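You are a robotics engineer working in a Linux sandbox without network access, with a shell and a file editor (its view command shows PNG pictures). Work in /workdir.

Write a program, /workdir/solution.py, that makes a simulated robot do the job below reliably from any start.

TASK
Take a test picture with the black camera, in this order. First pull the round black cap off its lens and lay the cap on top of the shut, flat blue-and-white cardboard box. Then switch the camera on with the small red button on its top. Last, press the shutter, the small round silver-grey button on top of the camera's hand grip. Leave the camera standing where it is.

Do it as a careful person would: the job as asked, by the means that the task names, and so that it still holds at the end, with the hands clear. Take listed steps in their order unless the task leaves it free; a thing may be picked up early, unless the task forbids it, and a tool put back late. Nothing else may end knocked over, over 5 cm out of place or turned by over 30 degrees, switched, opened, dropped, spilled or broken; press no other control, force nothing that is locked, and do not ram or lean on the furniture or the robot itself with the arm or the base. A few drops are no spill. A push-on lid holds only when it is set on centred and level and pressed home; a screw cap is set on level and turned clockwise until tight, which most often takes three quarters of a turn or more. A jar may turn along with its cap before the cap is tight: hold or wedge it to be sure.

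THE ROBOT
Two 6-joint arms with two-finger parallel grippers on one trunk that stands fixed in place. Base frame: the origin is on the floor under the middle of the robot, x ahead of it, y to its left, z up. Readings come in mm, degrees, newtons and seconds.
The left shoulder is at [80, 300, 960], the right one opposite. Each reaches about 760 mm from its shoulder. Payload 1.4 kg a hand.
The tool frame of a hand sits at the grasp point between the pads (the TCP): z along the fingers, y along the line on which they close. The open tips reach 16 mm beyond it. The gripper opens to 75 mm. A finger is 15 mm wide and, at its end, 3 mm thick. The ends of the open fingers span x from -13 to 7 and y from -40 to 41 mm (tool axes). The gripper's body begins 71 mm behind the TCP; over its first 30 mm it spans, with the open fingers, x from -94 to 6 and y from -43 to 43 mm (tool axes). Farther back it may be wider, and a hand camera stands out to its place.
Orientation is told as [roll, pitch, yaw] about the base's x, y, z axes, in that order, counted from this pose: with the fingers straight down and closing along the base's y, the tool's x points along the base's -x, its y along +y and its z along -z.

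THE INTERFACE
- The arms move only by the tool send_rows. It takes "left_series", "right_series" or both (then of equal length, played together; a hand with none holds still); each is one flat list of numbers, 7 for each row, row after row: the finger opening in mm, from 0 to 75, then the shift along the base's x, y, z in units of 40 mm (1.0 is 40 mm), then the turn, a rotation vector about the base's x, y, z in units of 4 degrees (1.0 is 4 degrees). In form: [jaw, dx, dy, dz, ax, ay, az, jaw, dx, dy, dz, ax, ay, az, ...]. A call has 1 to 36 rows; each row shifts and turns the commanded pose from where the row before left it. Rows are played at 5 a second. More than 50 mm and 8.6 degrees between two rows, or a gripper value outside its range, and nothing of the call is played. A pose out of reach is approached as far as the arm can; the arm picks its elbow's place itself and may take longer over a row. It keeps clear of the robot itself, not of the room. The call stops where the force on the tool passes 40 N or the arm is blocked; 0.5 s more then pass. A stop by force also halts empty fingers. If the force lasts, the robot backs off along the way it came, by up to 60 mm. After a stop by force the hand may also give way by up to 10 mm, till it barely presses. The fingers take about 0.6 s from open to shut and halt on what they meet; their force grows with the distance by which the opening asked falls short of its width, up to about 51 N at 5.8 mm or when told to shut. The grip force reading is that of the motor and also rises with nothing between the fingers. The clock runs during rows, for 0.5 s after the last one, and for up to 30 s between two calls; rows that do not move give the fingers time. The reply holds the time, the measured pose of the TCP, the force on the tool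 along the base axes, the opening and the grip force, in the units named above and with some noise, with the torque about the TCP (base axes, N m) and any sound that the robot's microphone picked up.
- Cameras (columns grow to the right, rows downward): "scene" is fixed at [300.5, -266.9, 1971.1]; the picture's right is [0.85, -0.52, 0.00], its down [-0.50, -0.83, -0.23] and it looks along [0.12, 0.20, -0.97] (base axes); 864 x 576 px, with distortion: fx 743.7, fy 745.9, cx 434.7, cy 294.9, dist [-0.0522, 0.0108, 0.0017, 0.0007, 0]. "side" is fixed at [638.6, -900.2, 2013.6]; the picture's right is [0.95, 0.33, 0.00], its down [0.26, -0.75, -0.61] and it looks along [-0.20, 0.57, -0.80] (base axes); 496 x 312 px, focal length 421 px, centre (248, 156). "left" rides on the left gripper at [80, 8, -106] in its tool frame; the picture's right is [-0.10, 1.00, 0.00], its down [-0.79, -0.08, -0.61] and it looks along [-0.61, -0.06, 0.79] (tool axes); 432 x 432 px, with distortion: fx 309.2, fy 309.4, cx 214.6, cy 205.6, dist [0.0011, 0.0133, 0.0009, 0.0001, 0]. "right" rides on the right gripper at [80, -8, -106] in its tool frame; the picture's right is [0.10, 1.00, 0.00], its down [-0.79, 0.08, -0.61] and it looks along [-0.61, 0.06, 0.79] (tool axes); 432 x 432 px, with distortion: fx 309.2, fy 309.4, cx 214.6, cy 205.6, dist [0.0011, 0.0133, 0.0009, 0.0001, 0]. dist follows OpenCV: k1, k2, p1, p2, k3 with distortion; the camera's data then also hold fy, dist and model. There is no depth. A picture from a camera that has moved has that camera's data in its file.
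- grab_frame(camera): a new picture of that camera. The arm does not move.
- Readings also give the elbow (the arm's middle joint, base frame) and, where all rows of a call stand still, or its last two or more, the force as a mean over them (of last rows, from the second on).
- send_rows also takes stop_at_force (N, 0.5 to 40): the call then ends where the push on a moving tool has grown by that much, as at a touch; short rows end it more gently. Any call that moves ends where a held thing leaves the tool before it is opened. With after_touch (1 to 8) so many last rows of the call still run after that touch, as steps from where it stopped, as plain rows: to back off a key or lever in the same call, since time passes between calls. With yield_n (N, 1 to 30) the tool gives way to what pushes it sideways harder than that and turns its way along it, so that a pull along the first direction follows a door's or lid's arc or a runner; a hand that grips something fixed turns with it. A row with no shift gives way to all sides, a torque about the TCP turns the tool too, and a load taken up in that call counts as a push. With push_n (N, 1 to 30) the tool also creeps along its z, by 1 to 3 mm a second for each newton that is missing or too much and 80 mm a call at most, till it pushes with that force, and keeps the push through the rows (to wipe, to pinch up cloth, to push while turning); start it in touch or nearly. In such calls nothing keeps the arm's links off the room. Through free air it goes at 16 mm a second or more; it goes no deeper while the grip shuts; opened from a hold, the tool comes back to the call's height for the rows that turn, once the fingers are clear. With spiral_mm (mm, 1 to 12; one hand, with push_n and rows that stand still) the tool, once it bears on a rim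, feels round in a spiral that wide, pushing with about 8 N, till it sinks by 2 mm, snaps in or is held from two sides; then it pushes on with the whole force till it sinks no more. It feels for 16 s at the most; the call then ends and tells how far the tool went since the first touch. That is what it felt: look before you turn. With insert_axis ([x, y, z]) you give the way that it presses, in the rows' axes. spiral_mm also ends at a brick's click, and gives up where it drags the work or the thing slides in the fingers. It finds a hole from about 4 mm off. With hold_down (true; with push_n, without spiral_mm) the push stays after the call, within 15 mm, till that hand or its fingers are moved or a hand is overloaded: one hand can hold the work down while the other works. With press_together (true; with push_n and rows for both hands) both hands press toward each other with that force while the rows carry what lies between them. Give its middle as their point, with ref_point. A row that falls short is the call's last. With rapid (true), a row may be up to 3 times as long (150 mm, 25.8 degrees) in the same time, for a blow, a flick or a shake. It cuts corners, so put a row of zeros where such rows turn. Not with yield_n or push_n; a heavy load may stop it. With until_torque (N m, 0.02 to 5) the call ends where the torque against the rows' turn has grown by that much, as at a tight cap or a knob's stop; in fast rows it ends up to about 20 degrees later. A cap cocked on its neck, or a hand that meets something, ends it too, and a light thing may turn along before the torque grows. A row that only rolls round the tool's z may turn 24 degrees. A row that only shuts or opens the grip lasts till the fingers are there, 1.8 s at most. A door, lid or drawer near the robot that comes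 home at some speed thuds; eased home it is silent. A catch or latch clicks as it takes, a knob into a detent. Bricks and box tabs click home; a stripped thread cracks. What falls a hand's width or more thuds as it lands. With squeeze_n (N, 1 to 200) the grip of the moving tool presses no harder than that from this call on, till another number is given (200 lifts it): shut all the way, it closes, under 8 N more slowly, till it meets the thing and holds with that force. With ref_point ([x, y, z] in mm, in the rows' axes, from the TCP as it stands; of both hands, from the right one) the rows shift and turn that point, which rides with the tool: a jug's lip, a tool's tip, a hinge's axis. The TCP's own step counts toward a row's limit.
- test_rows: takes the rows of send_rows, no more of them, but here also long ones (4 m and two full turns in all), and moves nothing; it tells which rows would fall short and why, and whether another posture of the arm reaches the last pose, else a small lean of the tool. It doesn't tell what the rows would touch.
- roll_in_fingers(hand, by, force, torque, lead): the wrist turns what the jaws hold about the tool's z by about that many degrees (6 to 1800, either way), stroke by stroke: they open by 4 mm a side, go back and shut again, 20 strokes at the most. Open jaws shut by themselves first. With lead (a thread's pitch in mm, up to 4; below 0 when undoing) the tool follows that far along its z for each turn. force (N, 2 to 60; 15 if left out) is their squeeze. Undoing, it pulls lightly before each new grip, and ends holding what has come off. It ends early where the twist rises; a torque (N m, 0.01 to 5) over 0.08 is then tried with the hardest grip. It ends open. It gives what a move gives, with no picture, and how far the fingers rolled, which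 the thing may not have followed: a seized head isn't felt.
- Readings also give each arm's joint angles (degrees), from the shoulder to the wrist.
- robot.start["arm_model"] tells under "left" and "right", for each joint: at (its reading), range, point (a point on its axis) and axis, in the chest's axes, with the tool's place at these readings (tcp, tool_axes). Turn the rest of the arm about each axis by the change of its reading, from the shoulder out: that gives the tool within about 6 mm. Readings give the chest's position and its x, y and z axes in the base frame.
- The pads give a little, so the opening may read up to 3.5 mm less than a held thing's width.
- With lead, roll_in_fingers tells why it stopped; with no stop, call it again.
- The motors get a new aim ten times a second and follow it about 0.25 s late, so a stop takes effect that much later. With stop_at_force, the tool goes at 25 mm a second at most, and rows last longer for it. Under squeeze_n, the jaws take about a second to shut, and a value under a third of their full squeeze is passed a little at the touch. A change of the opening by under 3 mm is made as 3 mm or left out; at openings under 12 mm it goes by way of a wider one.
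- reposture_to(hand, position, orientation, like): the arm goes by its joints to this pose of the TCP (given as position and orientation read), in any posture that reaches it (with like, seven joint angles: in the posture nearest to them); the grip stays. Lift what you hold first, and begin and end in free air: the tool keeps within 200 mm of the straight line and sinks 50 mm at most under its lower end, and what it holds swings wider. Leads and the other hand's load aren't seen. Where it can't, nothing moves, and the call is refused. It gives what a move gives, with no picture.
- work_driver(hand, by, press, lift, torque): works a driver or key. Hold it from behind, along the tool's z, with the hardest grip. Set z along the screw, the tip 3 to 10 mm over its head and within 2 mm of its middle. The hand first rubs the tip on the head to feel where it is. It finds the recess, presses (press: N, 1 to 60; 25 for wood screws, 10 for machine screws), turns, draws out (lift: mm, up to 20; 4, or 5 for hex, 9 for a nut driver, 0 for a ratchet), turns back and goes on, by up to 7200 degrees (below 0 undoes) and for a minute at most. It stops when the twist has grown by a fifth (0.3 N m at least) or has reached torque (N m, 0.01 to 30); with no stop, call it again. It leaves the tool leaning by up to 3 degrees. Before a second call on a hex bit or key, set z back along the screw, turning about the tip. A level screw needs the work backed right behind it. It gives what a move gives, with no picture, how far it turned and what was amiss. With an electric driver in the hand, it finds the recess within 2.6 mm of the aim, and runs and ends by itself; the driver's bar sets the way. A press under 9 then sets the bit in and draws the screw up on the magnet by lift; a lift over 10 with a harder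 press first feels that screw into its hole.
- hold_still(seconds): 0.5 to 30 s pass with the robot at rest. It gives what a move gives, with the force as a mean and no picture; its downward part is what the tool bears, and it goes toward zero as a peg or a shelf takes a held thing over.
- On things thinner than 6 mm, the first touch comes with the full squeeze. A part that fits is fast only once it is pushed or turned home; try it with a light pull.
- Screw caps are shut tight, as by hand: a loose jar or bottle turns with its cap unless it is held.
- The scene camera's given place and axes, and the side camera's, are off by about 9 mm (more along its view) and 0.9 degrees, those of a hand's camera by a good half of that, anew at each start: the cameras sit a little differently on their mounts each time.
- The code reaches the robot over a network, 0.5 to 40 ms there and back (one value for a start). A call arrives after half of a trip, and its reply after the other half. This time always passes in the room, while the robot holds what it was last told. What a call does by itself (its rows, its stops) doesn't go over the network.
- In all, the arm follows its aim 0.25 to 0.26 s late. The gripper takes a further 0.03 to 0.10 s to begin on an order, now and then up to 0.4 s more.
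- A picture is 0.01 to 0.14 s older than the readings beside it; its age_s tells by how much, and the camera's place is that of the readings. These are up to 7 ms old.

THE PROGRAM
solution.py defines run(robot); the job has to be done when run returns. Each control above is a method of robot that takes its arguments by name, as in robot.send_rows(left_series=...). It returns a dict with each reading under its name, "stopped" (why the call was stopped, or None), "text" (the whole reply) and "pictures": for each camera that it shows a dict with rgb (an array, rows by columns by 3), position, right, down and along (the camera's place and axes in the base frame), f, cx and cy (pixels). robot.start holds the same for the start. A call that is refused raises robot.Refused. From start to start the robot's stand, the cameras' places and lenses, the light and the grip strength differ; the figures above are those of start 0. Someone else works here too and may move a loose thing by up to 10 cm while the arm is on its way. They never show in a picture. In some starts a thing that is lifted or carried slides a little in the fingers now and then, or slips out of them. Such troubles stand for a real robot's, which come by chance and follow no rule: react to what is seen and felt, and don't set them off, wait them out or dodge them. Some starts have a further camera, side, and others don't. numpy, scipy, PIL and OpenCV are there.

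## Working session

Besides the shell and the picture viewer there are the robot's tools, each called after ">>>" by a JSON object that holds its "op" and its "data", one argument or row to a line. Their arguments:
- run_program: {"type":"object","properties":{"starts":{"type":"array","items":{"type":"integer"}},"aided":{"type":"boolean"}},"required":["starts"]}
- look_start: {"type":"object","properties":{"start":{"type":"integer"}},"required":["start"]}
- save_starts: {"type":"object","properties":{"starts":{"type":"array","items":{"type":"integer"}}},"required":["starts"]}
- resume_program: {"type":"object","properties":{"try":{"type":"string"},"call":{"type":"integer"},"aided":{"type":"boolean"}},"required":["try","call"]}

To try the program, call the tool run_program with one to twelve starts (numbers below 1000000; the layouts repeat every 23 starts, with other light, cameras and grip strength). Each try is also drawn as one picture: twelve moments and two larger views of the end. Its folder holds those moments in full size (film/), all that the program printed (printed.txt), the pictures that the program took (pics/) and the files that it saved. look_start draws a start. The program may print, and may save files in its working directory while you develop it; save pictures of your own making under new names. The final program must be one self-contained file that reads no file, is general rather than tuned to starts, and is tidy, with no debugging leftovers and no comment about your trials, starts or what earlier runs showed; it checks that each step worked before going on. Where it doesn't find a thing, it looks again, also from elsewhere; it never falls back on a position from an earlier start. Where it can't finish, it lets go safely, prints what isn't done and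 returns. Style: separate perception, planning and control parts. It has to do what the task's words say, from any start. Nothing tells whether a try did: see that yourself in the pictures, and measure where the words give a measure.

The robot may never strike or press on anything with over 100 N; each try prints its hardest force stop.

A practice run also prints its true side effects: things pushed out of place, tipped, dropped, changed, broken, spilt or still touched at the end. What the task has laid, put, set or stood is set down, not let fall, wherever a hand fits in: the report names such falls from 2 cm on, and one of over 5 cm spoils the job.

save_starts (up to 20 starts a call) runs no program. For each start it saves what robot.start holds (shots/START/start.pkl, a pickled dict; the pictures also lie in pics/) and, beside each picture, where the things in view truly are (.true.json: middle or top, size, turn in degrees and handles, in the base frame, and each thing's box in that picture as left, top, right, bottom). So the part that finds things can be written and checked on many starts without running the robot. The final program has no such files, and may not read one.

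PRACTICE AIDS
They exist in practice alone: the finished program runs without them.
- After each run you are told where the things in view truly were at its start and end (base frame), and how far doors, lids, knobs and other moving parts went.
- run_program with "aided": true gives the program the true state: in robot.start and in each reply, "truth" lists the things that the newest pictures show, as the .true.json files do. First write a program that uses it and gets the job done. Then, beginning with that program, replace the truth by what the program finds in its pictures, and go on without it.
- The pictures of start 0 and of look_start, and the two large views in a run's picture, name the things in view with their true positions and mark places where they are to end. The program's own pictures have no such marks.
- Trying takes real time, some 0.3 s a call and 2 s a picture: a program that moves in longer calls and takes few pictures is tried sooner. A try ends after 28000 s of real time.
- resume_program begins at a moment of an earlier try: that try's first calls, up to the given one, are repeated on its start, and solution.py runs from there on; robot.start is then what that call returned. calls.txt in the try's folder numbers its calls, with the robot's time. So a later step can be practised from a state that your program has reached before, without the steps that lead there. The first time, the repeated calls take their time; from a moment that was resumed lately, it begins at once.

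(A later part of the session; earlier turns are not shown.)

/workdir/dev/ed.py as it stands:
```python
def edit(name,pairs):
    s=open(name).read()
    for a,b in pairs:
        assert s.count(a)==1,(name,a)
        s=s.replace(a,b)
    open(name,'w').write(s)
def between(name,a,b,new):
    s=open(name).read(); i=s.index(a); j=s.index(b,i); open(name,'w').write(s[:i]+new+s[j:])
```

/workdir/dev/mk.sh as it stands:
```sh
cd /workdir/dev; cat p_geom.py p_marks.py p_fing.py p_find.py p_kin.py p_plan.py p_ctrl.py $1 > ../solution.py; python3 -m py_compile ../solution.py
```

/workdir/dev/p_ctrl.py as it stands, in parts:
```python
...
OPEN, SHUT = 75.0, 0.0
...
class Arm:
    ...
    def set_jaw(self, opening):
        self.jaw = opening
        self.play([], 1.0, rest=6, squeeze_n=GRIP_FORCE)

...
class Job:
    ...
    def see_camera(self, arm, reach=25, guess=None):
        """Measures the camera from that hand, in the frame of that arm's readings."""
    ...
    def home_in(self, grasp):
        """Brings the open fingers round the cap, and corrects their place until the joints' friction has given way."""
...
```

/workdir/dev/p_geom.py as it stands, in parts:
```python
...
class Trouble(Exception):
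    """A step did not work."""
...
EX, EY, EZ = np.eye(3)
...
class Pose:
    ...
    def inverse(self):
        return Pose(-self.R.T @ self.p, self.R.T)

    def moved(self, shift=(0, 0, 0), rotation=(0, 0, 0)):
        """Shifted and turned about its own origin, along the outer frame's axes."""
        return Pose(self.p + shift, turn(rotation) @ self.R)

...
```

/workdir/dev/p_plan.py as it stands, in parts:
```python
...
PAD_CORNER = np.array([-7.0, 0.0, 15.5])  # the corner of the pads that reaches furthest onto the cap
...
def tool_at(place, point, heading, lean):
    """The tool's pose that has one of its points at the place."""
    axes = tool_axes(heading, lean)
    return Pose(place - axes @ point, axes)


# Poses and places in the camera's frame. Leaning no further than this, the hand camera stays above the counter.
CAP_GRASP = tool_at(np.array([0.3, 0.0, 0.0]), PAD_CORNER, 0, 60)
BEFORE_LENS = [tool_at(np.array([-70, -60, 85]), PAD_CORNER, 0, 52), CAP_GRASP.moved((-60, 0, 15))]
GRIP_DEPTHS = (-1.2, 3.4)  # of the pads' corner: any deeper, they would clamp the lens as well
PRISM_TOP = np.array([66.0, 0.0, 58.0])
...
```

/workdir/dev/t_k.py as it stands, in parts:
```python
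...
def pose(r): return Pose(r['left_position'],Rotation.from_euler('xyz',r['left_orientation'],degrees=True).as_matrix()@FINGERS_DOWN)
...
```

```bash
cd /workdir/dev; cat p_ctrl.py
```

```text
# =============================================================================
# Control
# =============================================================================

OPEN, SHUT = 75.0, 0.0
GRIP_FORCE, HOLD_FORCE, PRESS_FORCE = 25.0, 9.0, 6.0
ATTEMPTS = 5


class Arm:
    """One arm: its readings, its motions and its hand camera."""

    def __init__(self, robot, hand, sounds):
        self.robot, self.hand, self.sounds = robot, hand, sounds
        self.kinematics = Kinematics(robot.start, hand)
        self.jaw, self.load, self.mount_fix = OPEN, None, Pose()
        self.read(robot.start)
        view = View(robot.start["pictures"][hand])
        self.mount = self.pose.inverse() @ view.pose
        self.finger_shots = [(view, self.pose, self.gap)]

    def read(self, reply):
        angles = Rotation.from_euler("xyz", reply[f"{self.hand}_orientation"], degrees=True)
        self.pose = Pose(reply[f"{self.hand}_position"], angles.as_matrix() @ FINGERS_DOWN)
        self.joints = np.array(reply[f"{self.hand}_joint angles"])[self.kinematics.used]
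        self.gap = reply[f"{self.hand}_finger_gap"]

    def play(self, poses, step, rest, **options):
        """Changes the arm's aim by the steps between the poses, then lets it settle for some rows."""
        rows = []
        for start, end in zip(poses, poses[1:]):
            shift, rotation = start.offset_to(end)
            count = int(np.ceil(max(np.linalg.norm(shift) / step, np.linalg.norm(rotation) / 6, 1)))
            rows += [[self.jaw, *(shift / count / 40), *(rotation / count / 4)]] * count
        rows += [[self.jaw, 0, 0, 0, 0, 0, 0]] * rest
        for first in range(0, len(rows), 36):
            series = [float(value) for row in rows[first:first + 36] for value in row]
            reply = self.robot.send_rows(**{f"{self.hand}_series": series}, **options)
            self.read(reply)
            self.sounds.append(str(reply.get("heard")))
            if reply["stopped"]:
                self.load = None
                raise Trouble(f"the {self.hand} arm was stopped: {reply['stopped']}")

    def move(self, *goals, step=25.0):
        self.play([self.pose, *goals], step, rest=2)

    def shift(self, by, step=25.0):
        self.move(self.pose.moved(by), step=step)

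    def swing(self, goal):
        self.move(*self.kinematics.sweep(self.pose, goal), step=20)

    def set_jaw(self, opening):
        self.jaw = opening
        self.play([], 1.0, rest=6, squeeze_n=GRIP_FORCE)

    def nudge(self, by, which=Kinematics.LIFT_AND_WRIST):
        """Shifts the fingertip by a few millimetres."""
        ends = self.joints, self.kinematics.nudged(self.joints, by, which)
        self.play([self.kinematics.forward(joints)[0] for joints in ends], 4.0, rest=2)

    def bear_down(self, way, force):
        """In one stroke, takes the fingertip that way onto a thing and presses straight down with about that force."""
        start = self.kinematics.forward(self.joints)[0]
        contact = self.kinematics.nudged(self.joints, way)
        stroke = [self.kinematics.pressing(contact, f) for f in np.linspace(0, force, 4)]
        self.load = stroke[-1], stroke[0]
        self.play([start, *stroke], 6.0, rest=2)

    def lift_off(self):
        """Takes the load off the fingertip and lifts it, in one stroke."""
        (loaded, free), self.load = self.load, None
        self.play([loaded, free.moved(20 * EZ)], 20.0, rest=1)

    def lower_to_rest(self):
        """Goes down until the arm stays behind its aim because the hand's load rests on something."""
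        lag, under_way = 0.0, False
        for _ in range(24):
            before = self.pose.p[2]
            self.nudge(-5 * EZ)
            short = 5 - (before - self.pose.p[2])
            lag, under_way = (0.0, True) if short < 1.5 else (lag + short, under_way)
            if lag > (8 if under_way else 24):
                return self.nudge(0.8 * lag * EZ)
        raise Trouble("the hand finds nothing to rest on")

    def withdraw(self):
        """Lifts the hand off whatever it is at and takes it to its lookout."""
        if self.load:
            self.lift_off()
        if self.pose.p[2] < TRAVEL_HEIGHT - 25:
            self.shift(25 * EZ - 15 * self.pose.R[:, 2], step=8)
            self.swing(above(self.kinematics, self.pose.p))
        if np.linalg.norm(self.pose.p - lookout(self.hand).p) > 15:
            self.swing(lookout(self.hand))

    def look(self, corrected=True):
        """A picture from the hand camera. Its place also tells where the arm has crept to since the last reading."""
        picture = self.robot.grab_frame(camera=self.hand)["pictures"][self.hand]
        view = View(picture)
        self.pose = view.pose @ self.mount.inverse()
        return View(picture, self.mount_fix) if corrected else view

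    def calibrate(self):
        """Finds the open fingers in the hand camera's picture, so that what it sees is measured from them."""
        self.finger_shots = self.finger_shots[-2:] + [(self.look(corrected=False), self.pose, self.gap)]
        fix, share = fit_fingers(self.finger_shots)
        if share > 0.3:
            self.mount_fix = fix


class Job:
    """The left hand steadies the camera and presses its buttons; the right hand moves the cap."""

    def __init__(self, robot):
        self.robot, self.sounds = robot, []
        self.left, self.right = Arm(robot, "left", self.sounds), Arm(robot, "right", self.sounds)
        self.camera, self.lid, self.first_views = None, None, []
        self.cap_is_off, self.cap_in_tool = False, CAP_GRASP.inverse()
        self.to_do = ["laying the cap on the box", "switching the camera on", "pressing the shutter"]

    # --- looking and listening ---

    def fixed_views(self):
        for name in ("scene", "side"):
            if name in self.robot.start["pictures"]:
                yield View(self.robot.grab_frame(camera=name)["pictures"][name])

    def all_views(self):
        """Pictures of the counter from the fixed cameras, then from the hands and with the hands elsewhere."""
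        yield from self.fixed_views()
        for arm in (self.left, self.right):
            for pose in surveys(arm.hand):
                arm.move(pose)
                views = [arm.look().cover(arm.pose(gripper_outline(arm.gap))), *self.fixed_views()]
                arm.move(lookout(arm.hand))
                yield from views

    def search(self, spot, name):
        for view in self.all_views():
            found = spot(view)
            if found is not None:
                return found
        raise Trouble(f"{name} is not to be seen")

    def see_camera(self, arm, reach=25, guess=None):
        """Measures the camera from that hand, in the frame of that arm's readings."""
        marks = BODY_MARKS if self.cap_is_off or arm is self.left else BODY_MARKS + CAP_MARKS
        for _ in range(2):
            camera, found = fit_marks(arm.look(), guess or self.camera, marks, reach)
            if convincing(found):
                self.camera = camera
                return camera
        raise Trouble("the camera is not where it was")

    def listener(self, sound):
        """A function that tells how often the sound has been heard from now on."""
        since = len(self.sounds)
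        return lambda: sum(heard.count(sound) for heard in self.sounds[since:])

    def has_cap(self):
        return self.cap_is_off and self.right.jaw == SHUT and 1.2 * CAP_RADIUS < self.right.gap < 2 * CAP_RADIUS + 3

    # --- the left hand's fingertip ---

    def reach_over(self, place, headings, height):
        """Finds the camera and brings the shut fingers to that height over a place on its top."""
        arm = self.left
        self.camera = self.search(spot_camera, "the camera")
        touch = plan_touch(arm.kinematics, self.camera, place, headings)
        arm.jaw = SHUT
        arm.move(self.camera @ touch.moved((-45, 45, height + 30)))
        arm.move(self.see_camera(arm, 70) @ touch.moved((-14, 16, height + 8)), step=12)
        arm.move(self.see_camera(arm, 35) @ touch.moved((0, 0, height)), step=6)

    def tip_from(self, place):
        return self.see_camera(self.left).inverse()(self.left.pose(FINGERTIP)) - place

    def glide_down(self, place, tolerance, done=lambda: False):
        """Edges the fingertip down to just over the place; returns the rest of the way.

        It always arrives from above, so that the joints have no slack left for the stroke that follows.
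        """
        rising = False
        for _ in range(30):
            miss = self.tip_from(place)
            if done() or not rising and np.linalg.norm(miss[:2]) < tolerance and miss[2] < HOVER + 2:
                return self.camera.R @ -miss
            rising = miss[2] < HOVER + (6 if rising else -3)
            rise = 12 if rising else np.clip(HOVER - miss[2], -7, 0)
            self.left.nudge(self.camera.R @ (-miss[0], -miss[1], rise))
        raise Trouble("the finger does not settle over its place")

    def steady_camera(self):
        """Holds the camera down by its prism, so that it does not follow the cap."""
        self.reach_over(PRISM_TOP, (-55,), 17)
        self.left.bear_down(self.glide_down(PRISM_TOP, 4.0), HOLD_FORCE)
        if np.any(np.abs(self.tip_from(PRISM_TOP)) > (13, 11, 4)):
            raise Trouble("the finger is not on top of the camera")

    def press(self, button, clicked):
        """Presses a button, but never again once it has clicked."""
        if not clicked():
            self.reach_over(button, (-28, -38, -18), 30)
            way = self.glide_down(button, 2.0, clicked)
            if not clicked():
                self.left.bear_down(way, PRESS_FORCE)
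        self.left.withdraw()
        if not clicked():
            raise Trouble("the button did not click")

    # --- the right hand and the cap ---

    def home_in(self, grasp):
        """Brings the open fingers round the cap, and corrects their place until the joints' friction has given way."""
        arm = self.right
        for back, step in ((30, 25), (12, 6), (2, 5)):
            arm.move(self.camera @ grasp.moved(-back * EX), step=step)
            self.see_camera(arm, 25 + back)
        axes = (self.camera @ grasp).R
        for _ in range(30):
            miss = self.camera.inverse()(arm.pose.p) - grasp.p
            if np.any(np.abs(miss) > (1.2, 4.0, 2.5)):
                arm.move(Pose(self.camera(grasp.p), axes), step=4)
            elif abs(miss[1]) > 0.5:
                arm.nudge(-miss[1] * self.camera.R[:, 1], Kinematics.WRIST_YAW)
            else:
                return
            self.see_camera(arm)
        raise Trouble("the fingers do not settle at the cap")

    def grip_cap(self, popped):
        """Grips the cap on the lens by the front of its rim."""
        arm, grasp = self.right, CAP_GRASP
        arm.move(*(self.camera @ pose for pose in BEFORE_LENS))
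        arm.calibrate()
        self.see_camera(arm, 70)
        for _ in range(3):
            self.home_in(grasp)
            arm.set_jaw(SHUT)
            self.cap_is_off = popped() > 0
            if self.cap_is_off:
                return
            depth = self.see_camera(arm).inverse()(arm.pose(PAD_CORNER))[0]
            if GRIP_DEPTHS[0] < depth < GRIP_DEPTHS[1] and abs(arm.gap - 2 * CAP_RADIUS) < 4:
                return
            arm.set_jaw(OPEN)
            grasp = grasp.moved(np.clip(np.mean(GRIP_DEPTHS) - depth, -1, 1) * EX)
        raise Trouble("the fingers get no good hold of the cap")

    def pull_cap(self):
        """Pulls the cap straight off, while the left hand's camera watches that the camera stays."""
        arm = self.right
        self.steady_camera()
        held, popped = self.camera, self.listener("pop")
        self.grip_cap(popped)
        gripped, away = arm.pose, -self.camera.R[:, 0]
        held = self.see_camera(self.left, guess=held)
        for _ in range(15):
            arm.shift(5 * away + 2.5 * EZ if popped() else 3 * away + 0.4 * EZ, step=3)
            if np.linalg.norm((self.see_camera(self.left).p - held.p)[:2]) > 5:
                arm.move(gripped, step=3)
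                self.cap_is_off = False
                raise Trouble("the camera follows the cap")
            pulled = (arm.pose.p - gripped.p) @ away
            self.cap_is_off = popped() > 0 or pulled > 9
            if self.cap_is_off and not self.has_cap():
                raise Trouble("the cap has slipped from the fingers")
            if pulled > 14:
                arm.shift(12 * away + 10 * EZ, step=8)
                return self.left.withdraw()
        raise Trouble("the cap does not come off")

    def spot_fallen_cap(self, view):
        for earlier in self.first_views:
            if np.allclose(earlier.pose.p, view.pose.p):
                return spot_new_disc(view, earlier)
        return None

    def pick_up_cap(self):
        """Finds the cap where it has fallen, closes in on it along the hand camera's sight and takes it by its rim."""
        arm = self.right
        place = self.search(self.spot_fallen_cap, "the fallen cap")
        grasp, _ = plan_pick(arm.kinematics, place)
        back = unit(grasp.R[:, 2] * [-1, -1, 0])
        arm.set_jaw(OPEN)
        arm.move(Pose([*(grasp.p + 80 * back)[:2], TRAVEL_HEIGHT], grasp.R))
        for offset, step, rises in ((80 * back + 150 * EZ, 20, range(-20, 65, 5)), (35 * back + 70 * EZ, 15, range(-21, 22, 3)),
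                                    (8 * back + 25 * EZ, 8, range(-12, 13, 2))):
            arm.move(grasp.moved(offset), step=step)
            place = spot_cap(arm.look().cover(arm.pose(gripper_outline(arm.gap))), place, rises)
            if place is None:
                raise Trouble("the cap is not where it seemed to lie")
            grasp, self.cap_in_tool = plan_pick(arm.kinematics, place)
        arm.move(grasp.moved(20 * EZ), step=5)
        arm.lower_to_rest()
        arm.set_jaw(SHUT)
        arm.shift(25 * EZ, step=8)
        if not self.has_cap():
            raise Trouble("the fingers have missed the cap")

    def look_past_cap(self):
        """A picture from the right hand with the hand and the cap masked; it also tells how the cap sits in the fingers."""
        arm = self.right
        view = arm.look()
        cap, found = fit_marks(view, arm.pose @ self.cap_in_tool, CAP_MARKS, 35, (6, 6, 6, 8, 8, 8))
        if convincing(found):
            self.cap_in_tool = arm.pose.inverse() @ cap
        return view.cover(arm.pose(np.vstack([gripper_outline(arm.gap), self.cap_in_tool(CAP_RIM)])))

    def over_lid(self):
        """The right hand's pose that has the cap a little above its place on the lid."""
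        return plan_set_down(self.right.kinematics, self.lid, self.cap_in_tool).moved(CAP_HOVER * EZ)

    def carry_cap(self):
        arm = self.right
        arm.move(above(arm.kinematics, self.over_lid().p))
        arm.swing(self.over_lid())

    def release_cap(self):
        arm = self.right
        arm.set_jaw(OPEN)
        arm.shift(20 * EZ, step=6)
        arm.withdraw()

    def lay_cap(self):
        """Carries the cap over the box, measures the lid from there and sets the cap down on it."""
        arm = self.right
        self.look_past_cap()
        arm.move(Pose([*arm.pose.p[:2], TRAVEL_HEIGHT], arm.pose.R))
        self.lid = self.search(spot_box, "the box")
        self.carry_cap()
        for _ in range(4):
            before, lid = self.lid, spot_box(self.look_past_cap(), self.lid)
            if lid is None:
                raise Trouble("the box is not where it was")
            self.lid = lid
            arm.swing(self.over_lid())
            if np.linalg.norm(lid.p - before.p) < 35:
                break
        else:
            raise Trouble("the box does not stay in one place")
        arm.lower_to_rest()
        place = arm.pose(self.cap_in_tool.p)
        if not self.has_cap():
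            raise Trouble("the cap has slipped from the fingers")
        if not -20 < place[2] - lid.p[2] < 40:
            raise Trouble("the cap does not come to rest on the lid")
        self.release_cap()
        self.search(lambda view: self.cap_on_box(view, lid.inverse()(place)), "the cap on the box")

    @staticmethod
    def cap_on_box(view, spot):
        lid = spot_box(view)
        return lid if lid is not None and lies_on_lid(view, lid, lid(spot)) else None

    def move_cap(self):
        if not self.cap_is_off:
            self.lid = self.search(spot_box, "the box")
            self.over_lid()  # the cap stays on the lens unless the box is within reach
            self.pull_cap()
        elif not self.has_cap():
            self.pick_up_cap()
        self.lay_cap()

    # --- the whole job ---

    def stand_back(self):
        if not self.has_cap():
            self.right.set_jaw(OPEN)
        self.right.withdraw()
        self.left.withdraw()

    def attempt(self, step, *arguments):
        """Does a step; where it goes wrong, stands back and begins it anew, a few times."""
        for count in range(1, ATTEMPTS + 1):
            try:
                if count > 1:
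                    self.stand_back()
                return step(*arguments)
            except Trouble as trouble:
                if count == ATTEMPTS:
                    raise
                print(f"Trying again: {trouble}.")

    def carry_out(self):
        for arm in (self.left, self.right):
            arm.move(raised(arm.hand), lookout(arm.hand))
            arm.calibrate()
        self.first_views = list(self.fixed_views())
        self.attempt(self.move_cap)
        self.to_do.pop(0)
        toggles = self.listener("click")
        self.attempt(self.press, POWER_BUTTON, lambda: toggles() % 2 == 1)
        self.to_do.pop(0)
        self.attempt(self.press, SHUTTER_BUTTON, self.listener("click"))
        self.to_do.pop(0)

    def let_go(self):
        """Leaves off safely: the hands go clear, and a held cap is set down where the box was seen last."""
        self.stand_back()
        if self.has_cap():
            self.carry_cap()
            self.right.lower_to_rest()
            self.release_cap()


def run(robot):
    job = Job(robot)
    try:
        job.carry_out()
    except (Trouble, robot.Refused) as trouble:
        print(f"Giving up: {trouble}. Not done: {'; '.join(job.to_do)}.")
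        try:
            job.let_go()
        except (Trouble, robot.Refused) as further:
            print(f"The hands stay where they are: {further}.")
    else:
        print("Done: the cap lies on the box, and the power button and the shutter have each clicked.")
```

```bash
cd /workdir/dev; cat d_wrap.py; echo ------; cat d_fault.py; echo ------; cat sm.py nt.sh ed.py vp.py; ls ../runs | tail -30
```

```text
import pickle, traceback, sys
np.set_printoptions(precision=1, suppress=True, linewidth=200)
_run = run
def run(robot):
    LOG=[]; NOTES=[]
    def note(*a): NOTES.append(' '.join(str(x) for x in a))
    def where():
        return '/'.join(f.name for f in traceback.extract_stack()[:-2] if f.name not in('run','<module>','play','carry_out','picture','send_rows','grab_frame','<lambda>','attempt','move_cap','move','<genexpr>','look','fixed_views','all_views','search','g') and 'solution' in f.filename)
    def tr(r):
        return [(t['name'].split()[-1],t['centre'],t.get('yaw'),t.get('tilt')) for t in r.get('truth',[]) if t['name'] in('lens cap','camera','camera box')]
    FAULTS=[]
    fault=list(FAULTS[int(robot.start['right_position'][0]*10+robot.start['left_position'][2]*10)%len(FAULTS)]) if FAULTS else None
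    if fault: print('FAULT',fault)
    def faulty(kw,w):
        if not fault or w!=fault[0] or 'right_series' not in kw: return None
        fault[1]-=1
        if fault[1]: return None
        rows=kw['right_series']; k=int((len(rows)//7-2)*fault[2])*7
        r=robot.send_rows(right_series=rows[:k]+[75.,0,0,0,0,0,0]*4+[0.]*42)
        return dict(r,stopped='injected slip')
    class W:
        start=robot.start; Refused=robot.Refused; n=0
        def __getattr__(s,k): return getattr(robot,k)
        def send_rows(s,**kw):
            r=faulty(kw,where()) or robot.send_rows(**kw); W.n+=1; h='left' if 'left_series' in kw else 'right'
            note(W.n,h[0],where(),'t',r['time_s'],'at',np.array(r[h+'_position']),'F',np.array(r[h+'_wrist_force']),'gap',r[h+'_finger_gap'],'q',np.array(r[h+'_joint angles']).round()[[0,1,3,4,5,6]],r['stopped'] or '',r.get('heard') or '')
            W.last=r; return r
        def grab_frame(s,camera):
            r=robot.grab_frame(camera=camera); W.n+=1
            LOG.append(dict(r,cam=camera,tag=f'{W.n} '+where().split('/')[0],n=W.n,reading={k:v for k,v in getattr(W,'last',robot.start).items() if k not in('pictures','truth','arm_model')})); note(W.n,'  pic',camera,where(),r.get('heard') or '',tr(r) or ''); return r
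    def traced(name,show):
        f=globals()[name]
        def g(*a,**k):
            out=f(*a,**k); note('     ',name,show(out,a)); return out
        globals()[name]=g
    P=lambda p:None if p is None else (p.p,turn_vector(p.R))
    traced('fit_marks',lambda o,a:(P(o[0]),len(o[1]))); traced('fit_fingers',lambda o,a:(o[0].p,round(o[1],2)))
    traced('lies_on_lid',lambda o,a:o); traced('spot_cap',lambda o,a:o); traced('spot_new_disc',lambda o,a:o)
    tf=Job.tip_from
    def g(s,p):
        o=tf(s,p); note('      tip',o); return o
    Job.tip_from=g
    sc=Job.see_camera
    def g(s,arm,*a,**k):
        o=sc(s,arm,*a,**k)
        if arm.hand=='right': note('      corner',o.inverse()(arm.pose(PAD_CORNER)),'shut' if arm.jaw==0 else '')
        return o
    Job.see_camera=g
    for n in ('spot_camera','spot_box','plan_set_down'):
        if n in globals(): traced(n,lambda o,a:P(o))
    globals()['note']=note
    try: _run(W())
    except Exception as e: print('EXC',repr(e),traceback.extract_tb(e.__traceback__)[-1][1:3]); note(traceback.format_exc())
    finally:
        pickle.dump(LOG,open('log.pkl','wb')); open('notes.txt','w').write('\n'.join(NOTES).replace('array','')+'\n')
------


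import pickle, traceback, sys
np.set_printoptions(precision=1, suppress=True, linewidth=200)
_run = run
def run(robot):
    LOG=[]; NOTES=[]
    def note(*a): NOTES.append(' '.join(str(x) for x in a))
    def where():
        return '/'.join(f.name for f in traceback.extract_stack()[:-2] if f.name not in('run','<module>','play','carry_out','picture','send_rows','grab_frame','<lambda>','attempt','move_cap','move','<genexpr>','look','fixed_views','all_views','search','g') and 'solution' in f.filename)
    def tr(r):
        return [(t['name'].split()[-1],t['centre'],t.get('yaw'),t.get('tilt')) for t in r.get('truth',[]) if t['name'] in('lens cap','camera','camera box')]
    FAULTS=[]
    fault=list(FAULTS[int(robot.start['right_position'][0]*10+robot.start['left_position'][2]*10)%len(FAULTS)]) if FAULTS else None
    if fault: print('FAULT',fault)
    def faulty(kw,w):
        if not fault or w!=fault[0] or 'right_series' not in kw: return None
        fault[1]-=1
        if fault[1]: return None
        rows=kw['right_series']; k=int((len(rows)//7-2)*fault[2])*7
        r=robot.send_rows(right_series=rows[:k]+[75.,0,0,0,0,0,0]*4+[0.]*42)
        return dict(r,stopped='injected slip')
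    class W:
        start=robot.start; Refused=robot.Refused; n=0
        def __getattr__(s,k): return getattr(robot,k)
        def send_rows(s,**kw):
            r=faulty(kw,where()) or robot.send_rows(**kw); W.n+=1; h='left' if 'left_series' in kw else 'right'
            note(W.n,h[0],where(),'t',r['time_s'],'at',np.array(r[h+'_position']),'F',np.array(r[h+'_wrist_force']),'gap',r[h+'_finger_gap'],'q',np.array(r[h+'_joint angles']).round()[[0,1,3,4,5,6]],r['stopped'] or '',r.get('heard') or '')
            W.last=r; return r
        def grab_frame(s,camera):
            r=robot.grab_frame(camera=camera); W.n+=1
            LOG.append(dict(r,cam=camera,tag=f'{W.n} '+where().split('/')[0],n=W.n,reading={k:v for k,v in getattr(W,'last',robot.start).items() if k not in('pictures','truth','arm_model')})); note(W.n,'  pic',camera,where(),r.get('heard') or '',tr(r) or ''); return r
    def traced(name,show):
        f=globals()[name]
        def g(*a,**k):
            out=f(*a,**k); note('     ',name,show(out,a)); return out
        globals()[name]=g
    P=lambda p:None if p is None else (p.p,turn_vector(p.R))
    traced('fit_marks',lambda o,a:(P(o[0]),len(o[1]))); traced('fit_fingers',lambda o,a:(o[0].p,round(o[1],2)))
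    traced('lies_on_lid',lambda o,a:o); traced('spot_cap',lambda o,a:o); traced('spot_new_disc',lambda o,a:o)
    tf=Job.tip_from
    def g(s,p):
        o=tf(s,p); note('      tip',o); return o
    Job.tip_from=g
    sc=Job.see_camera
    def g(s,arm,*a,**k):
        o=sc(s,arm,*a,**k)
        if arm.hand=='right': note('      corner',o.inverse()(arm.pose(PAD_CORNER)),'shut' if arm.jaw==0 else '')
        return o
    Job.see_camera=g
    for n in ('spot_camera','spot_box','plan_set_down'):
        if n in globals(): traced(n,lambda o,a:P(o))
    globals()['note']=note
    mode=['aside','aside','moved','giveup','moved'][int(robot.start['right_position'][0]*10+robot.start['left_position'][2]*10)%5]; print('MODE',mode)
    once=[]
    lc=Job.lay_cap
    def lay(s):
        if mode=='aside' and not once:
            once.append(1); a=s.right; a.move(Pose([*a.pose.p[:2],1060],a.pose.R)); g=tool_at(s.camera((5,135,-5)),PAD_CORNER,15,25)
            a.move(g.moved(110*EZ)); a.move(g,step=10); a.set_jaw(OPEN); a.shift(60*EZ); raise Trouble('staged')
        if mode=='giveup': raise Trouble('staged')
        return lc(s)
    Job.lay_cap=lay
    if mode=='moved':
        offs={'spot_camera':[(50,-80,0),0,(-60,70,0),0,(25,30,0)],'spot_box':[0,0,(-50,85,0)]}
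        def wrong(name):
            f=globals()[name]
            def g(*a):
                o=f(*a); k=offs[name].pop(0) if offs[name] else 0
                if k and o is not None: note('      STAGED',k); return o.moved(k,(0,0,8))
                return o
            globals()[name]=g
        wrong('spot_camera'); wrong('spot_box')
    try: _run(W())
    except Exception as e: print('EXC',repr(e),traceback.extract_tb(e.__traceback__)[-1][1:3]); note(traceback.format_exc())
    finally:
        pickle.dump(LOG,open('log.pkl','wb')); open('notes.txt','w').write('\n'.join(NOTES).replace('array','')+'\n')
------
import sys,glob,re
for d in sorted(sum([glob.glob(f'/workdir/runs/{a}_*') for a in sys.argv[1:]],[])):
    try: t=open(d+'/notes.txt').read()
    except: continue
    ff=re.findall(r'fit_fingers \(\(\[(.*?)\]\), (?:np.float64\()?([\d.]+)',t)
    nm=[int(x) for x in re.findall(r'fit_marks .*, (\d+)\)\n',t)]
    shut=re.findall(r'corner (\[.*?\]) shut',t); gaps=re.findall(r'grip_cap/set_jaw.*gap ([\d.]+)',t)
    tips=re.findall(r'tip (\[.*?\])\n[^\n]*withdraw/lift_off',t)
    print(d.split('/')[-1],'fing',[(re.sub(r'[ ]+','',a),b) for a,b in ff],'marks<4',sum(n<4 for n in nm),'=4',sum(n==4 for n in nm),'\n    home',len(re.findall(r'r [^ ]*home_in t',t)),'shut',shut,gaps,'pull',len(re.findall('pull_cap/shift',t)),'pop',t.count('pop'),'low',len(re.findall('lower_to_rest',t)),'settle',len(re.findall('l press/glide_down/nudge t',t)),tips,'clicks',[x.split('/')[-1] for x in re.findall(r' ([\w/]+) t .*click',t)],set(re.findall(r'thud|crack|stopped|held thing',t)) or '')
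# usage: nt.sh run from to [extra grep -v]
awk -v a=$2 -v b=$3 '/^[0-9]+ /{n=$1} n>=a&&n<=b' /workdir/runs/$1/notes.txt | grep -v '^  *File\|^    [a-zA-Z~]\|^  *~\|^Traceback' | grep -v "^[0-9]*   pic" | grep -v "${4:-zzzz}" | sed -e 's/np.float64//; s/[(),]//g; s/ t [0-9.]* at//; s/fit_marks/fm/; s/  */ /g; s/\[ /[/g; s/ \]/]/g' | cut -c1-165
def edit(name,pairs):
    s=open(name).read()
    for a,b in pairs:
        assert s.count(a)==1,(name,a)
        s=s.replace(a,b)
    open(name,'w').write(s)
def between(name,a,b,new):
    s=open(name).read(); i=s.index(a); j=s.index(b,i); open(name,'w').write(s[:i]+new+s[j:])
import sys,pickle
from mont import *
run=sys.argv[1]; ns=[int(x) for x in sys.argv[2].split(',')]
L=pickle.load(open(f'../runs/{run}/log.pkl','rb')); ims=[]
for r in L:
    if r['n'] in ns:
        im=gam(r['pictures'][r['cam']]['rgb'],.65)
        im=(im[::-1,::-1] if r['cam'] in('left','right') else cv2.resize(im,None,fx=432/im.shape[0],fy=432/im.shape[0])).copy()
        cv2.putText(im,r['tag'],(5,20),0,.6,(255,255,0),1); ims.append(im)
w=int(sys.argv[3]) if len(sys.argv)>3 else 1730
rows=[[]]
for im in ims:
    if sum(i.shape[1] for i in rows[-1])+im.shape[1]>w: rows.append([])
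    rows[-1].append(im)
rows=[np.hstack(r) for r in rows]; W=max(r.shape[1] for r in rows)
cv2.imwrite('z.png',np.vstack([cv2.copyMakeBorder(r,0,0,0,W-r.shape[1],0) for r in rows])[:,:,::-1])
018_start49
018_start50
018_start51
018_start53
019_start49
019_start52
020_start54
020_start55
020_start56
020_start57
020_start58
020_start59
020_start60
020_start61
020_start62
020_start63
020_start64
020_start65
021_start1
021_start2
021_start5
021_start7
021_start8
022_start1
022_start2
022_start5
022_start7
023_start1
023_start3
023_start5
```

```bash
cd /workdir/dev; python3 sm.py 017 018 019 020 021 022 023 | grep -o "^0[0-9_a-z]*\|home [0-9]* shut.*pop [0-9]*" | paste - - | sed 's/  */ /g'
```

```text
017_start47	home 4 shut ['[ 0.9 -0.2 0.1]'] ['57.7'] pull 6 pop 1
018_start49	home 18 shut [] ['57.4'] pull 0 pop 1
018_start50	home 4 shut ['[ 1.6 -0.1 2.1]'] ['57.6'] pull 6 pop 1
018_start51	home 3 shut ['[ 0.6 -0. 0.1]'] ['57.6'] pull 6 pop 1
018_start53	home 6 shut ['[-0.5 -0.3 -3.4]'] ['57.3'] pull 6 pop 1
019_start49	home 4 shut ['[2. 0. 0.4]'] ['57.7'] pull 5 pop 1
019_start52	home 7 shut ['[ 0. 0. -1.]'] ['57.8'] pull 5 pop 1
020_start54	home 4 shut [] ['57.6'] pull 5 pop 1
020_start55	home 0 shut [] [] pull 0 pop 0
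020_start56	home 0 shut [] [] pull 0 pop 0
020_start57	home 4 shut ['[ 0.4 0. -1.1]'] ['57.5'] pull 6 pop 1
020_start58	home 7 shut ['[ 1.1 0.1 -0.5]'] ['57.7'] pull 5 pop 1
020_start59	home 3 shut ['[1.5 0. 2. ]'] ['57.7'] pull 5 pop 1
020_start60	home 3 shut ['[0.6 0. 2. ]'] ['57.5'] pull 6 pop 1
020_start61	home 12 shut ['[-1.6 0. -1.3]', '[2.7 0.1 0.3]'] ['56.8', '74.8', '57.8'] pull 6 pop 1
020_start62	home 0 shut [] [] pull 0 pop 0
020_start63	home 4 shut ['[ 0.4 0.1 -0.8]'] ['57.6'] pull 6 pop 1
020_start64	home 7 shut ['[ 0.8 0. -1.3]'] ['57.8'] pull 5 pop 1
020_start65	home 4 shut ['[ 1. 0.1 -0.1]'] ['57.8'] pull 6 pop 1
021_start1	home 4 shut ['[1.7 0. 0.2]'] ['57.8'] pull 6 pop 1
021_start2	home 7 shut [] ['57.4'] pull 5 pop 1
021_start5	home 4 shut ['[2.6 0.1 0.5]'] ['57.8'] pull 6 pop 1
021_start7	home 4 shut ['[ 0.2 0.1 -2.2]'] ['57.6'] pull 7 pop 1
021_start8	home 3 shut ['[1.1 0. 2.3]'] ['57.6'] pull 6 pop 1
022_start1	home 3 shut ['[0.2 0.1 0.2]'] ['57.8'] pull 6 pop 1
022_start2	home 3 shut ['[0.8 0.1 0.2]'] ['57.8'] pull 6 pop 1
022_start5	home 3 shut ['[1.6 0.1 0.8]'] ['57.8'] pull 6 pop 1
022_start7	home 7 shut ['[ 1. 0.1 -1. ]'] ['57.8'] pull 5 pop 1
023_start1	home 3 shut ['[1.3 0. 1.4]'] ['57.8'] pull 6 pop 1
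023_start3	home 7 shut ['[-0.9 0. -2.7]'] ['56.6'] pull 6 pop 1
023_start5	home 4 shut ['[ 0.5 0.1 -0.4]'] ['57.8'] pull 7 pop 1
```

```bash
cd /workdir/dev; cp p_ctrl.py p_ctrl_023.py; python3 - <<'E'
from ed import *
edit('p_plan.py',[("CAP_GRASP = tool_at(np.array([0.3, 0.0, 0.0]), PAD_CORNER, 0, 60)","CAP_GRASP = tool_at(np.array([1.5, 0.0, 1.0]), PAD_CORNER, 0, 60)"),
("GRIP_DEPTHS = (-1.2, 3.4)  # of the pads' corner: any deeper, they would clamp the lens as well",
 "GRIP_DEPTHS = (0.3, 4.3)  # of the pads' corner: any deeper, they would clamp the lens as well\nGRIP_GAPS = (57.2, 62.0)  # pads that bear on little of the rim give more, and the gap reads less")])
between('p_ctrl.py',"        for _ in range(3):\n            self.home_in(grasp)","        raise Trouble(\"the fingers get no good hold",
'''        for allowance in (0, 0, 0.3, 0.6):
            self.home_in(grasp)
            arm.set_jaw(SHUT)
            self.cap_is_off = popped() > 0
            if self.cap_is_off:
                return
            depth = self.see_camera(arm).inverse()(arm.pose(PAD_CORNER))[0]
            if GRIP_DEPTHS[0] < depth < GRIP_DEPTHS[1] and GRIP_GAPS[0] - allowance < arm.gap < GRIP_GAPS[1]:
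                return
            arm.set_jaw(OPEN)
            grasp = grasp.moved(np.clip(np.mean(GRIP_DEPTHS) - depth, -1, 1) * EX)
''')
E
sh mk.sh d_wrap.py; echo ok
```

```text
ok
```

>>> {"op": "run_program", "data": {
  "starts": [66,67,68,69,70,71,72,73,74,75,76,77]
}}

```text
start 66: the program ran to its end; ended at 166 s after 112 calls; force stops 0; side effects: none; picture: runs/024_start66/film.png
truly, at the start (base frame, mm): lens focus ring middle [457.0, -12.0, 937.0], turned to 0.0 degrees (shut 0.0, open 90.0); camera box middle [544.0, -414.0, 918.0], turned -104.0 degrees; camera power button middle [497.0, 42.0, 973.0], slid to -0.0 (shut 0.0, open 2.0); shutter button middle [474.0, 42.0, 973.0], slid to -0.0 (shut 0.0, open 2.0); rinse button middle [377.0, -296.0, 754.0], slid to -0.0 (shut 0.0, open 2.0); start button middle [377.0, -339.0, 756.0], slid to -0.0 (shut 0.0, open 2.0); soak button middle [377.0, -259.0, 754.0], slid to -0.0 (shut 0.0, open 2.0); washer power button middle [377.0, -376.0, 768.0], slid to -0.0 (shut 0.0, open 2.0); hot button middle [377.0, -222.0, 754.0], slid to -0.0 (shut 0.0, open 2.0); program dial middle [369.0, -461.0, 771.0], turned to 0.0 degrees (shut 0.0, open 324.0); latte mug middle [471.0, -207.0, 964.0], turned 166.0 degrees; camera box lid middle [544.0, -414.0, 939.0], turned to -0.0 degrees (shut 0.0, open 150.0); tea mug middle [541.0, -152.0, 954.0], turned 167.0 degrees; soap drawer middle [442.0, -46.0, 791.0], slid to 0.0 (shut 0.0, open 190.0); lens cap middle [435.0, -12.0, 937.0], turned -90.0 degrees; mode dial middle [512.0, -54.0, 978.0], turned to 0.0 degrees (shut 0.0, open 200.0)
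truly, at the end (base frame, mm): lens focus ring middle [457.0, -12.0, 937.0], turned to 0.0 degrees (shut 0.0, open 90.0); camera box middle [544.0, -414.0, 918.0], turned -104.0 degrees; camera power button middle [497.0, 42.0, 973.0], slid to -0.0 (shut 0.0, open 2.0); shutter button middle [474.0, 42.0, 973.0], slid to -0.0 (shut 0.0, open 2.0); latte mug middle [471.0, -207.0, 964.0], turned 166.0 degrees; tea mug middle [541.0, -152.0, 954.0], turned 167.0 degrees; mode dial middle [512.0, -54.0, 978.0], turned to 0.0 degrees (shut 0.0, open 200.0); lens cap middle [514.0, -411.0, 944.0], turned 135.0 degrees; camera battery middle [524.0, 39.0, 962.0], turned -90.0 degrees; camera box lid middle [544.0, -414.0, 939.0], turned to -0.0 degrees (shut 0.0, open 150.0); camera middle [501.0, -10.0, 948.0], turned -90.0 degrees; soak button middle [377.0, -259.0, 754.0], slid to -0.0 (shut 0.0, open 2.0); hot button middle [377.0, -222.0, 754.0], slid to -0.0 (shut 0.0, open 2.0); rinse button middle [377.0, -296.0, 754.0], slid to -0.0 (shut 0.0, open 2.0); soap drawer middle [442.0, -46.0, 791.0], slid to 0.0 (shut 0.0, open 190.0); program dial middle [369.0, -461.0, 771.0], turned to 0.0 degrees (shut 0.0, open 324.0)
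truly, parts that move: lens focus ring turns from 0 (shut) to 90 (open) degrees: 0 at the start, 0 to 0 on the way, 0 at the end; camera power button slides from 0 (shut) to 2 (open) mm: -0 at the start, -0 to 2 on the way, -0 at the end; shutter button slides from 0 (shut) to 2 (open) mm: -0 at the start, -0 to 2 on the way, -0 at the end; rinse button slides from 0 (shut) to 2 (open) mm: -0 at the start, -0 to -0 on the way, -0 at the end; start button slides from 0 (shut) to 2 (open) mm: -0 at the start, -0 to -0 on the way, -0 at the end; soak button slides from 0 (shut) to 2 (open) mm: -0 at the start, -0 to -0 on the way, -0 at the end; washer power button slides from 0 (shut) to 2 (open) mm: -0 at the start, -0 to -0 on the way, -0 at the end; hot button slides from 0 (shut) to 2 (open) mm: -0 at the start, -0 to -0 on the way, -0 at the end
Done: the cap lies on the box, and the power button and the shutter have each clicked.

start 67: the program ran to its end; ended at 162 s after 114 calls; force stops 0; side effects: none; picture: runs/024_start67/film.png
truly, at the start (base frame, mm): lens focus ring middle [457.0, -12.0, 937.0], turned to 0.0 degrees (shut 0.0, open 90.0); camera box middle [544.0, -414.0, 918.0], turned -104.0 degrees; camera power button middle [497.0, 42.0, 973.0], slid to -0.0 (shut 0.0, open 2.0); shutter button middle [474.0, 42.0, 973.0], slid to -0.0 (shut 0.0, open 2.0); rinse button middle [377.0, -296.0, 754.0], slid to -0.0 (shut 0.0, open 2.0); start button middle [377.0, -339.0, 756.0], slid to -0.0 (shut 0.0, open 2.0); soak button middle [377.0, -259.0, 754.0], slid to -0.0 (shut 0.0, open 2.0); washer power button middle [377.0, -376.0, 768.0], slid to -0.0 (shut 0.0, open 2.0); hot button middle [377.0, -222.0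, 754.0], slid to -0.0 (shut 0.0, open 2.0); program dial middle [369.0, -461.0, 771.0], turned to 0.0 degrees (shut 0.0, open 324.0); latte mug middle [471.0, -207.0, 964.0], turned 166.0 degrees; camera box lid middle [544.0, -414.0, 939.0], turned to -0.0 degrees (shut 0.0, open 150.0); tea mug middle [541.0, -152.0, 954.0], turned 167.0 degrees; soap drawer middle [442.0, -46.0, 791.0], slid to 0.0 (shut 0.0, open 190.0); lens cap middle [435.0, -12.0, 937.0], turned -90.0 degrees; mode dial middle [512.0, -54.0, 978.0], turned to 0.0 degrees (shut 0.0, open 200.0)
truly, at the end (base frame, mm): lens focus ring middle [457.0, -13.0, 937.0], turned to 0.0 degrees (shut 0.0, open 90.0); camera box middle [544.0, -414.0, 918.0], turned -104.0 degrees; camera power button middle [497.0, 42.0, 973.0], slid to -0.0 (shut 0.0, open 2.0); shutter button middle [474.0, 42.0, 973.0], slid to -0.0 (shut 0.0, open 2.0); latte mug middle [471.0, -207.0, 964.0], turned 166.0 degrees; tea mug middle [541.0, -152.0, 954.0], turned 167.0 degrees; lens cap middle [519.0, -409.0, 944.0], turned 138.0 degrees; mode dial middle [512.0, -54.0, 978.0], turned to 0.0 degrees (shut 0.0, open 200.0); camera box lid middle [544.0, -414.0, 939.0], turned to -0.0 degrees (shut 0.0, open 150.0); camera battery middle [524.0, 39.0, 962.0], turned -90.0 degrees; camera middle [501.0, -10.0, 948.0], turned -90.0 degrees; soap drawer middle [442.0, -46.0, 791.0], slid to 0.0 (shut 0.0, open 190.0); program dial middle [369.0, -461.0, 771.0], turned to 0.0 degrees (shut 0.0, open 324.0); left heat dial middle [712.0, -246.0, 1192.0], turned to 0.0 degrees (shut 0.0, open 300.0); fryer timer dial middle [706.0, -354.0, 1192.0], turned to 0.0 degrees (shut 0.0, open 300.0); left fryer drawer middle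 [728.0, -291.0, 992.0], slid to 0.0 (shut 0.0, open 200.0)
truly, parts that move: lens focus ring turns from 0 (shut) to 90 (open) degrees: 0 at the start, 0 to 0 on the way, 0 at the end; camera power button slides from 0 (shut) to 2 (open) mm: -0 at the start, -0 to 2 on the way, -0 at the end; shutter button slides from 0 (shut) to 2 (open) mm: -0 at the start, -0 to 2 on the way, -0 at the end; rinse button slides from 0 (shut) to 2 (open) mm: -0 at the start, -0 to -0 on the way, -0 at the end; start button slides from 0 (shut) to 2 (open) mm: -0 at the start, -0 to -0 on the way, -0 at the end; soak button slides from 0 (shut) to 2 (open) mm: -0 at the start, -0 to -0 on the way, -0 at the end; washer power button slides from 0 (shut) to 2 (open) mm: -0 at the start, -0 to -0 on the way, -0 at the end; hot button slides from 0 (shut) to 2 (open) mm: -0 at the start, -0 to -0 on the way, -0 at the end
Done: the cap lies on the box, and the power button and the shutter have each clicked.

start 68: the program ran to its end; ended at 167 s after 110 calls; force stops 0; side effects: none; picture: runs/024_start68/film.png
truly, at the start (base frame, mm): lens focus ring middle [457.0, -12.0, 937.0], turned to 0.0 degrees (shut 0.0, open 90.0); camera box middle [544.0, -414.0, 918.0], turned -104.0 degrees; camera power button middle [497.0, 42.0, 973.0], slid to -0.0 (shut 0.0, open 2.0); shutter button middle [474.0, 42.0, 973.0], slid to -0.0 (shut 0.0, open 2.0); rinse button middle [377.0, -296.0, 754.0], slid to -0.0 (shut 0.0, open 2.0); start button middle [377.0, -339.0, 756.0], slid to -0.0 (shut 0.0, open 2.0); soak button middle [377.0, -259.0, 754.0], slid to -0.0 (shut 0.0, open 2.0); washer power button middle [377.0, -376.0, 768.0], slid to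 -0.0 (shut 0.0, open 2.0); hot button middle [377.0, -222.0, 754.0], slid to -0.0 (shut 0.0, open 2.0); program dial middle [369.0, -461.0, 771.0], turned to 0.0 degrees (shut 0.0, open 324.0); latte mug middle [471.0, -207.0, 964.0], turned 166.0 degrees; camera box lid middle [544.0, -414.0, 939.0], turned to -0.0 degrees (shut 0.0, open 150.0); tea mug middle [541.0, -152.0, 954.0], turned 167.0 degrees; soap drawer middle [442.0, -46.0, 791.0], slid to 0.0 (shut 0.0, open 190.0); lens cap middle [435.0, -12.0, 937.0], turned -90.0 degrees; mode dial middle [512.0, -54.0, 978.0], turned to 0.0 degrees (shut 0.0, open 200.0)
truly, at the end (base frame, mm): lens focus ring middle [457.0, -12.0, 937.0], turned to 0.0 degrees (shut 0.0, open 90.0); camera box middle [544.0, -414.0, 918.0], turned -104.0 degrees; camera power button middle [497.0, 42.0, 973.0], slid to -0.0 (shut 0.0, open 2.0); shutter button middle [474.0, 42.0, 973.0], slid to -0.0 (shut 0.0, open 2.0); latte mug middle [471.0, -207.0, 964.0], turned 166.0 degrees; tea mug middle [541.0, -152.0, 954.0], turned 167.0 degrees; lens cap middle [519.0, -403.0, 944.0], turned 137.0 degrees; mode dial middle [512.0, -54.0, 978.0], turned to 0.0 degrees (shut 0.0, open 200.0); camera box lid middle [544.0, -414.0, 939.0], turned to -0.0 degrees (shut 0.0, open 150.0); camera battery middle [525.0, 39.0, 962.0], turned -90.0 degrees; camera middle [501.0, -10.0, 948.0], turned -90.0 degrees; soap drawer middle [442.0, -46.0, 791.0], slid to 0.0 (shut 0.0, open 190.0); program dial middle [369.0, -461.0, 771.0], turned to 0.0 degrees (shut 0.0, open 324.0); left heat dial middle [712.0, -246.0, 1192.0], turned to 0.0 degrees (shut 0.0, open 300.0); fryer timer dial middle [706.0, -354.0, 1192.0], turned to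 0.0 degrees (shut 0.0, open 300.0); left fryer drawer middle [728.0, -291.0, 992.0], slid to 0.0 (shut 0.0, open 200.0)
truly, parts that move: lens focus ring turns from 0 (shut) to 90 (open) degrees: 0 at the start, 0 to 0 on the way, 0 at the end; camera power button slides from 0 (shut) to 2 (open) mm: -0 at the start, -0 to 2 on the way, -0 at the end; shutter button slides from 0 (shut) to 2 (open) mm: -0 at the start, -0 to 2 on the way, -0 at the end; rinse button slides from 0 (shut) to 2 (open) mm: -0 at the start, -0 to -0 on the way, -0 at the end; start button slides from 0 (shut) to 2 (open) mm: -0 at the start, -0 to -0 on the way, -0 at the end; soak button slides from 0 (shut) to 2 (open) mm: -0 at the start, -0 to -0 on the way, -0 at the end; washer power button slides from 0 (shut) to 2 (open) mm: -0 at the start, -0 to -0 on the way, -0 at the end; hot button slides from 0 (shut) to 2 (open) mm: -0 at the start, -0 to -0 on the way, -0 at the end
Done: the cap lies on the box, and the power button and the shutter have each clicked.

start 69: the program ran to its end; ended at 158 s after 117 calls; force stops 0; side effects: none; picture: runs/024_start69/film.png
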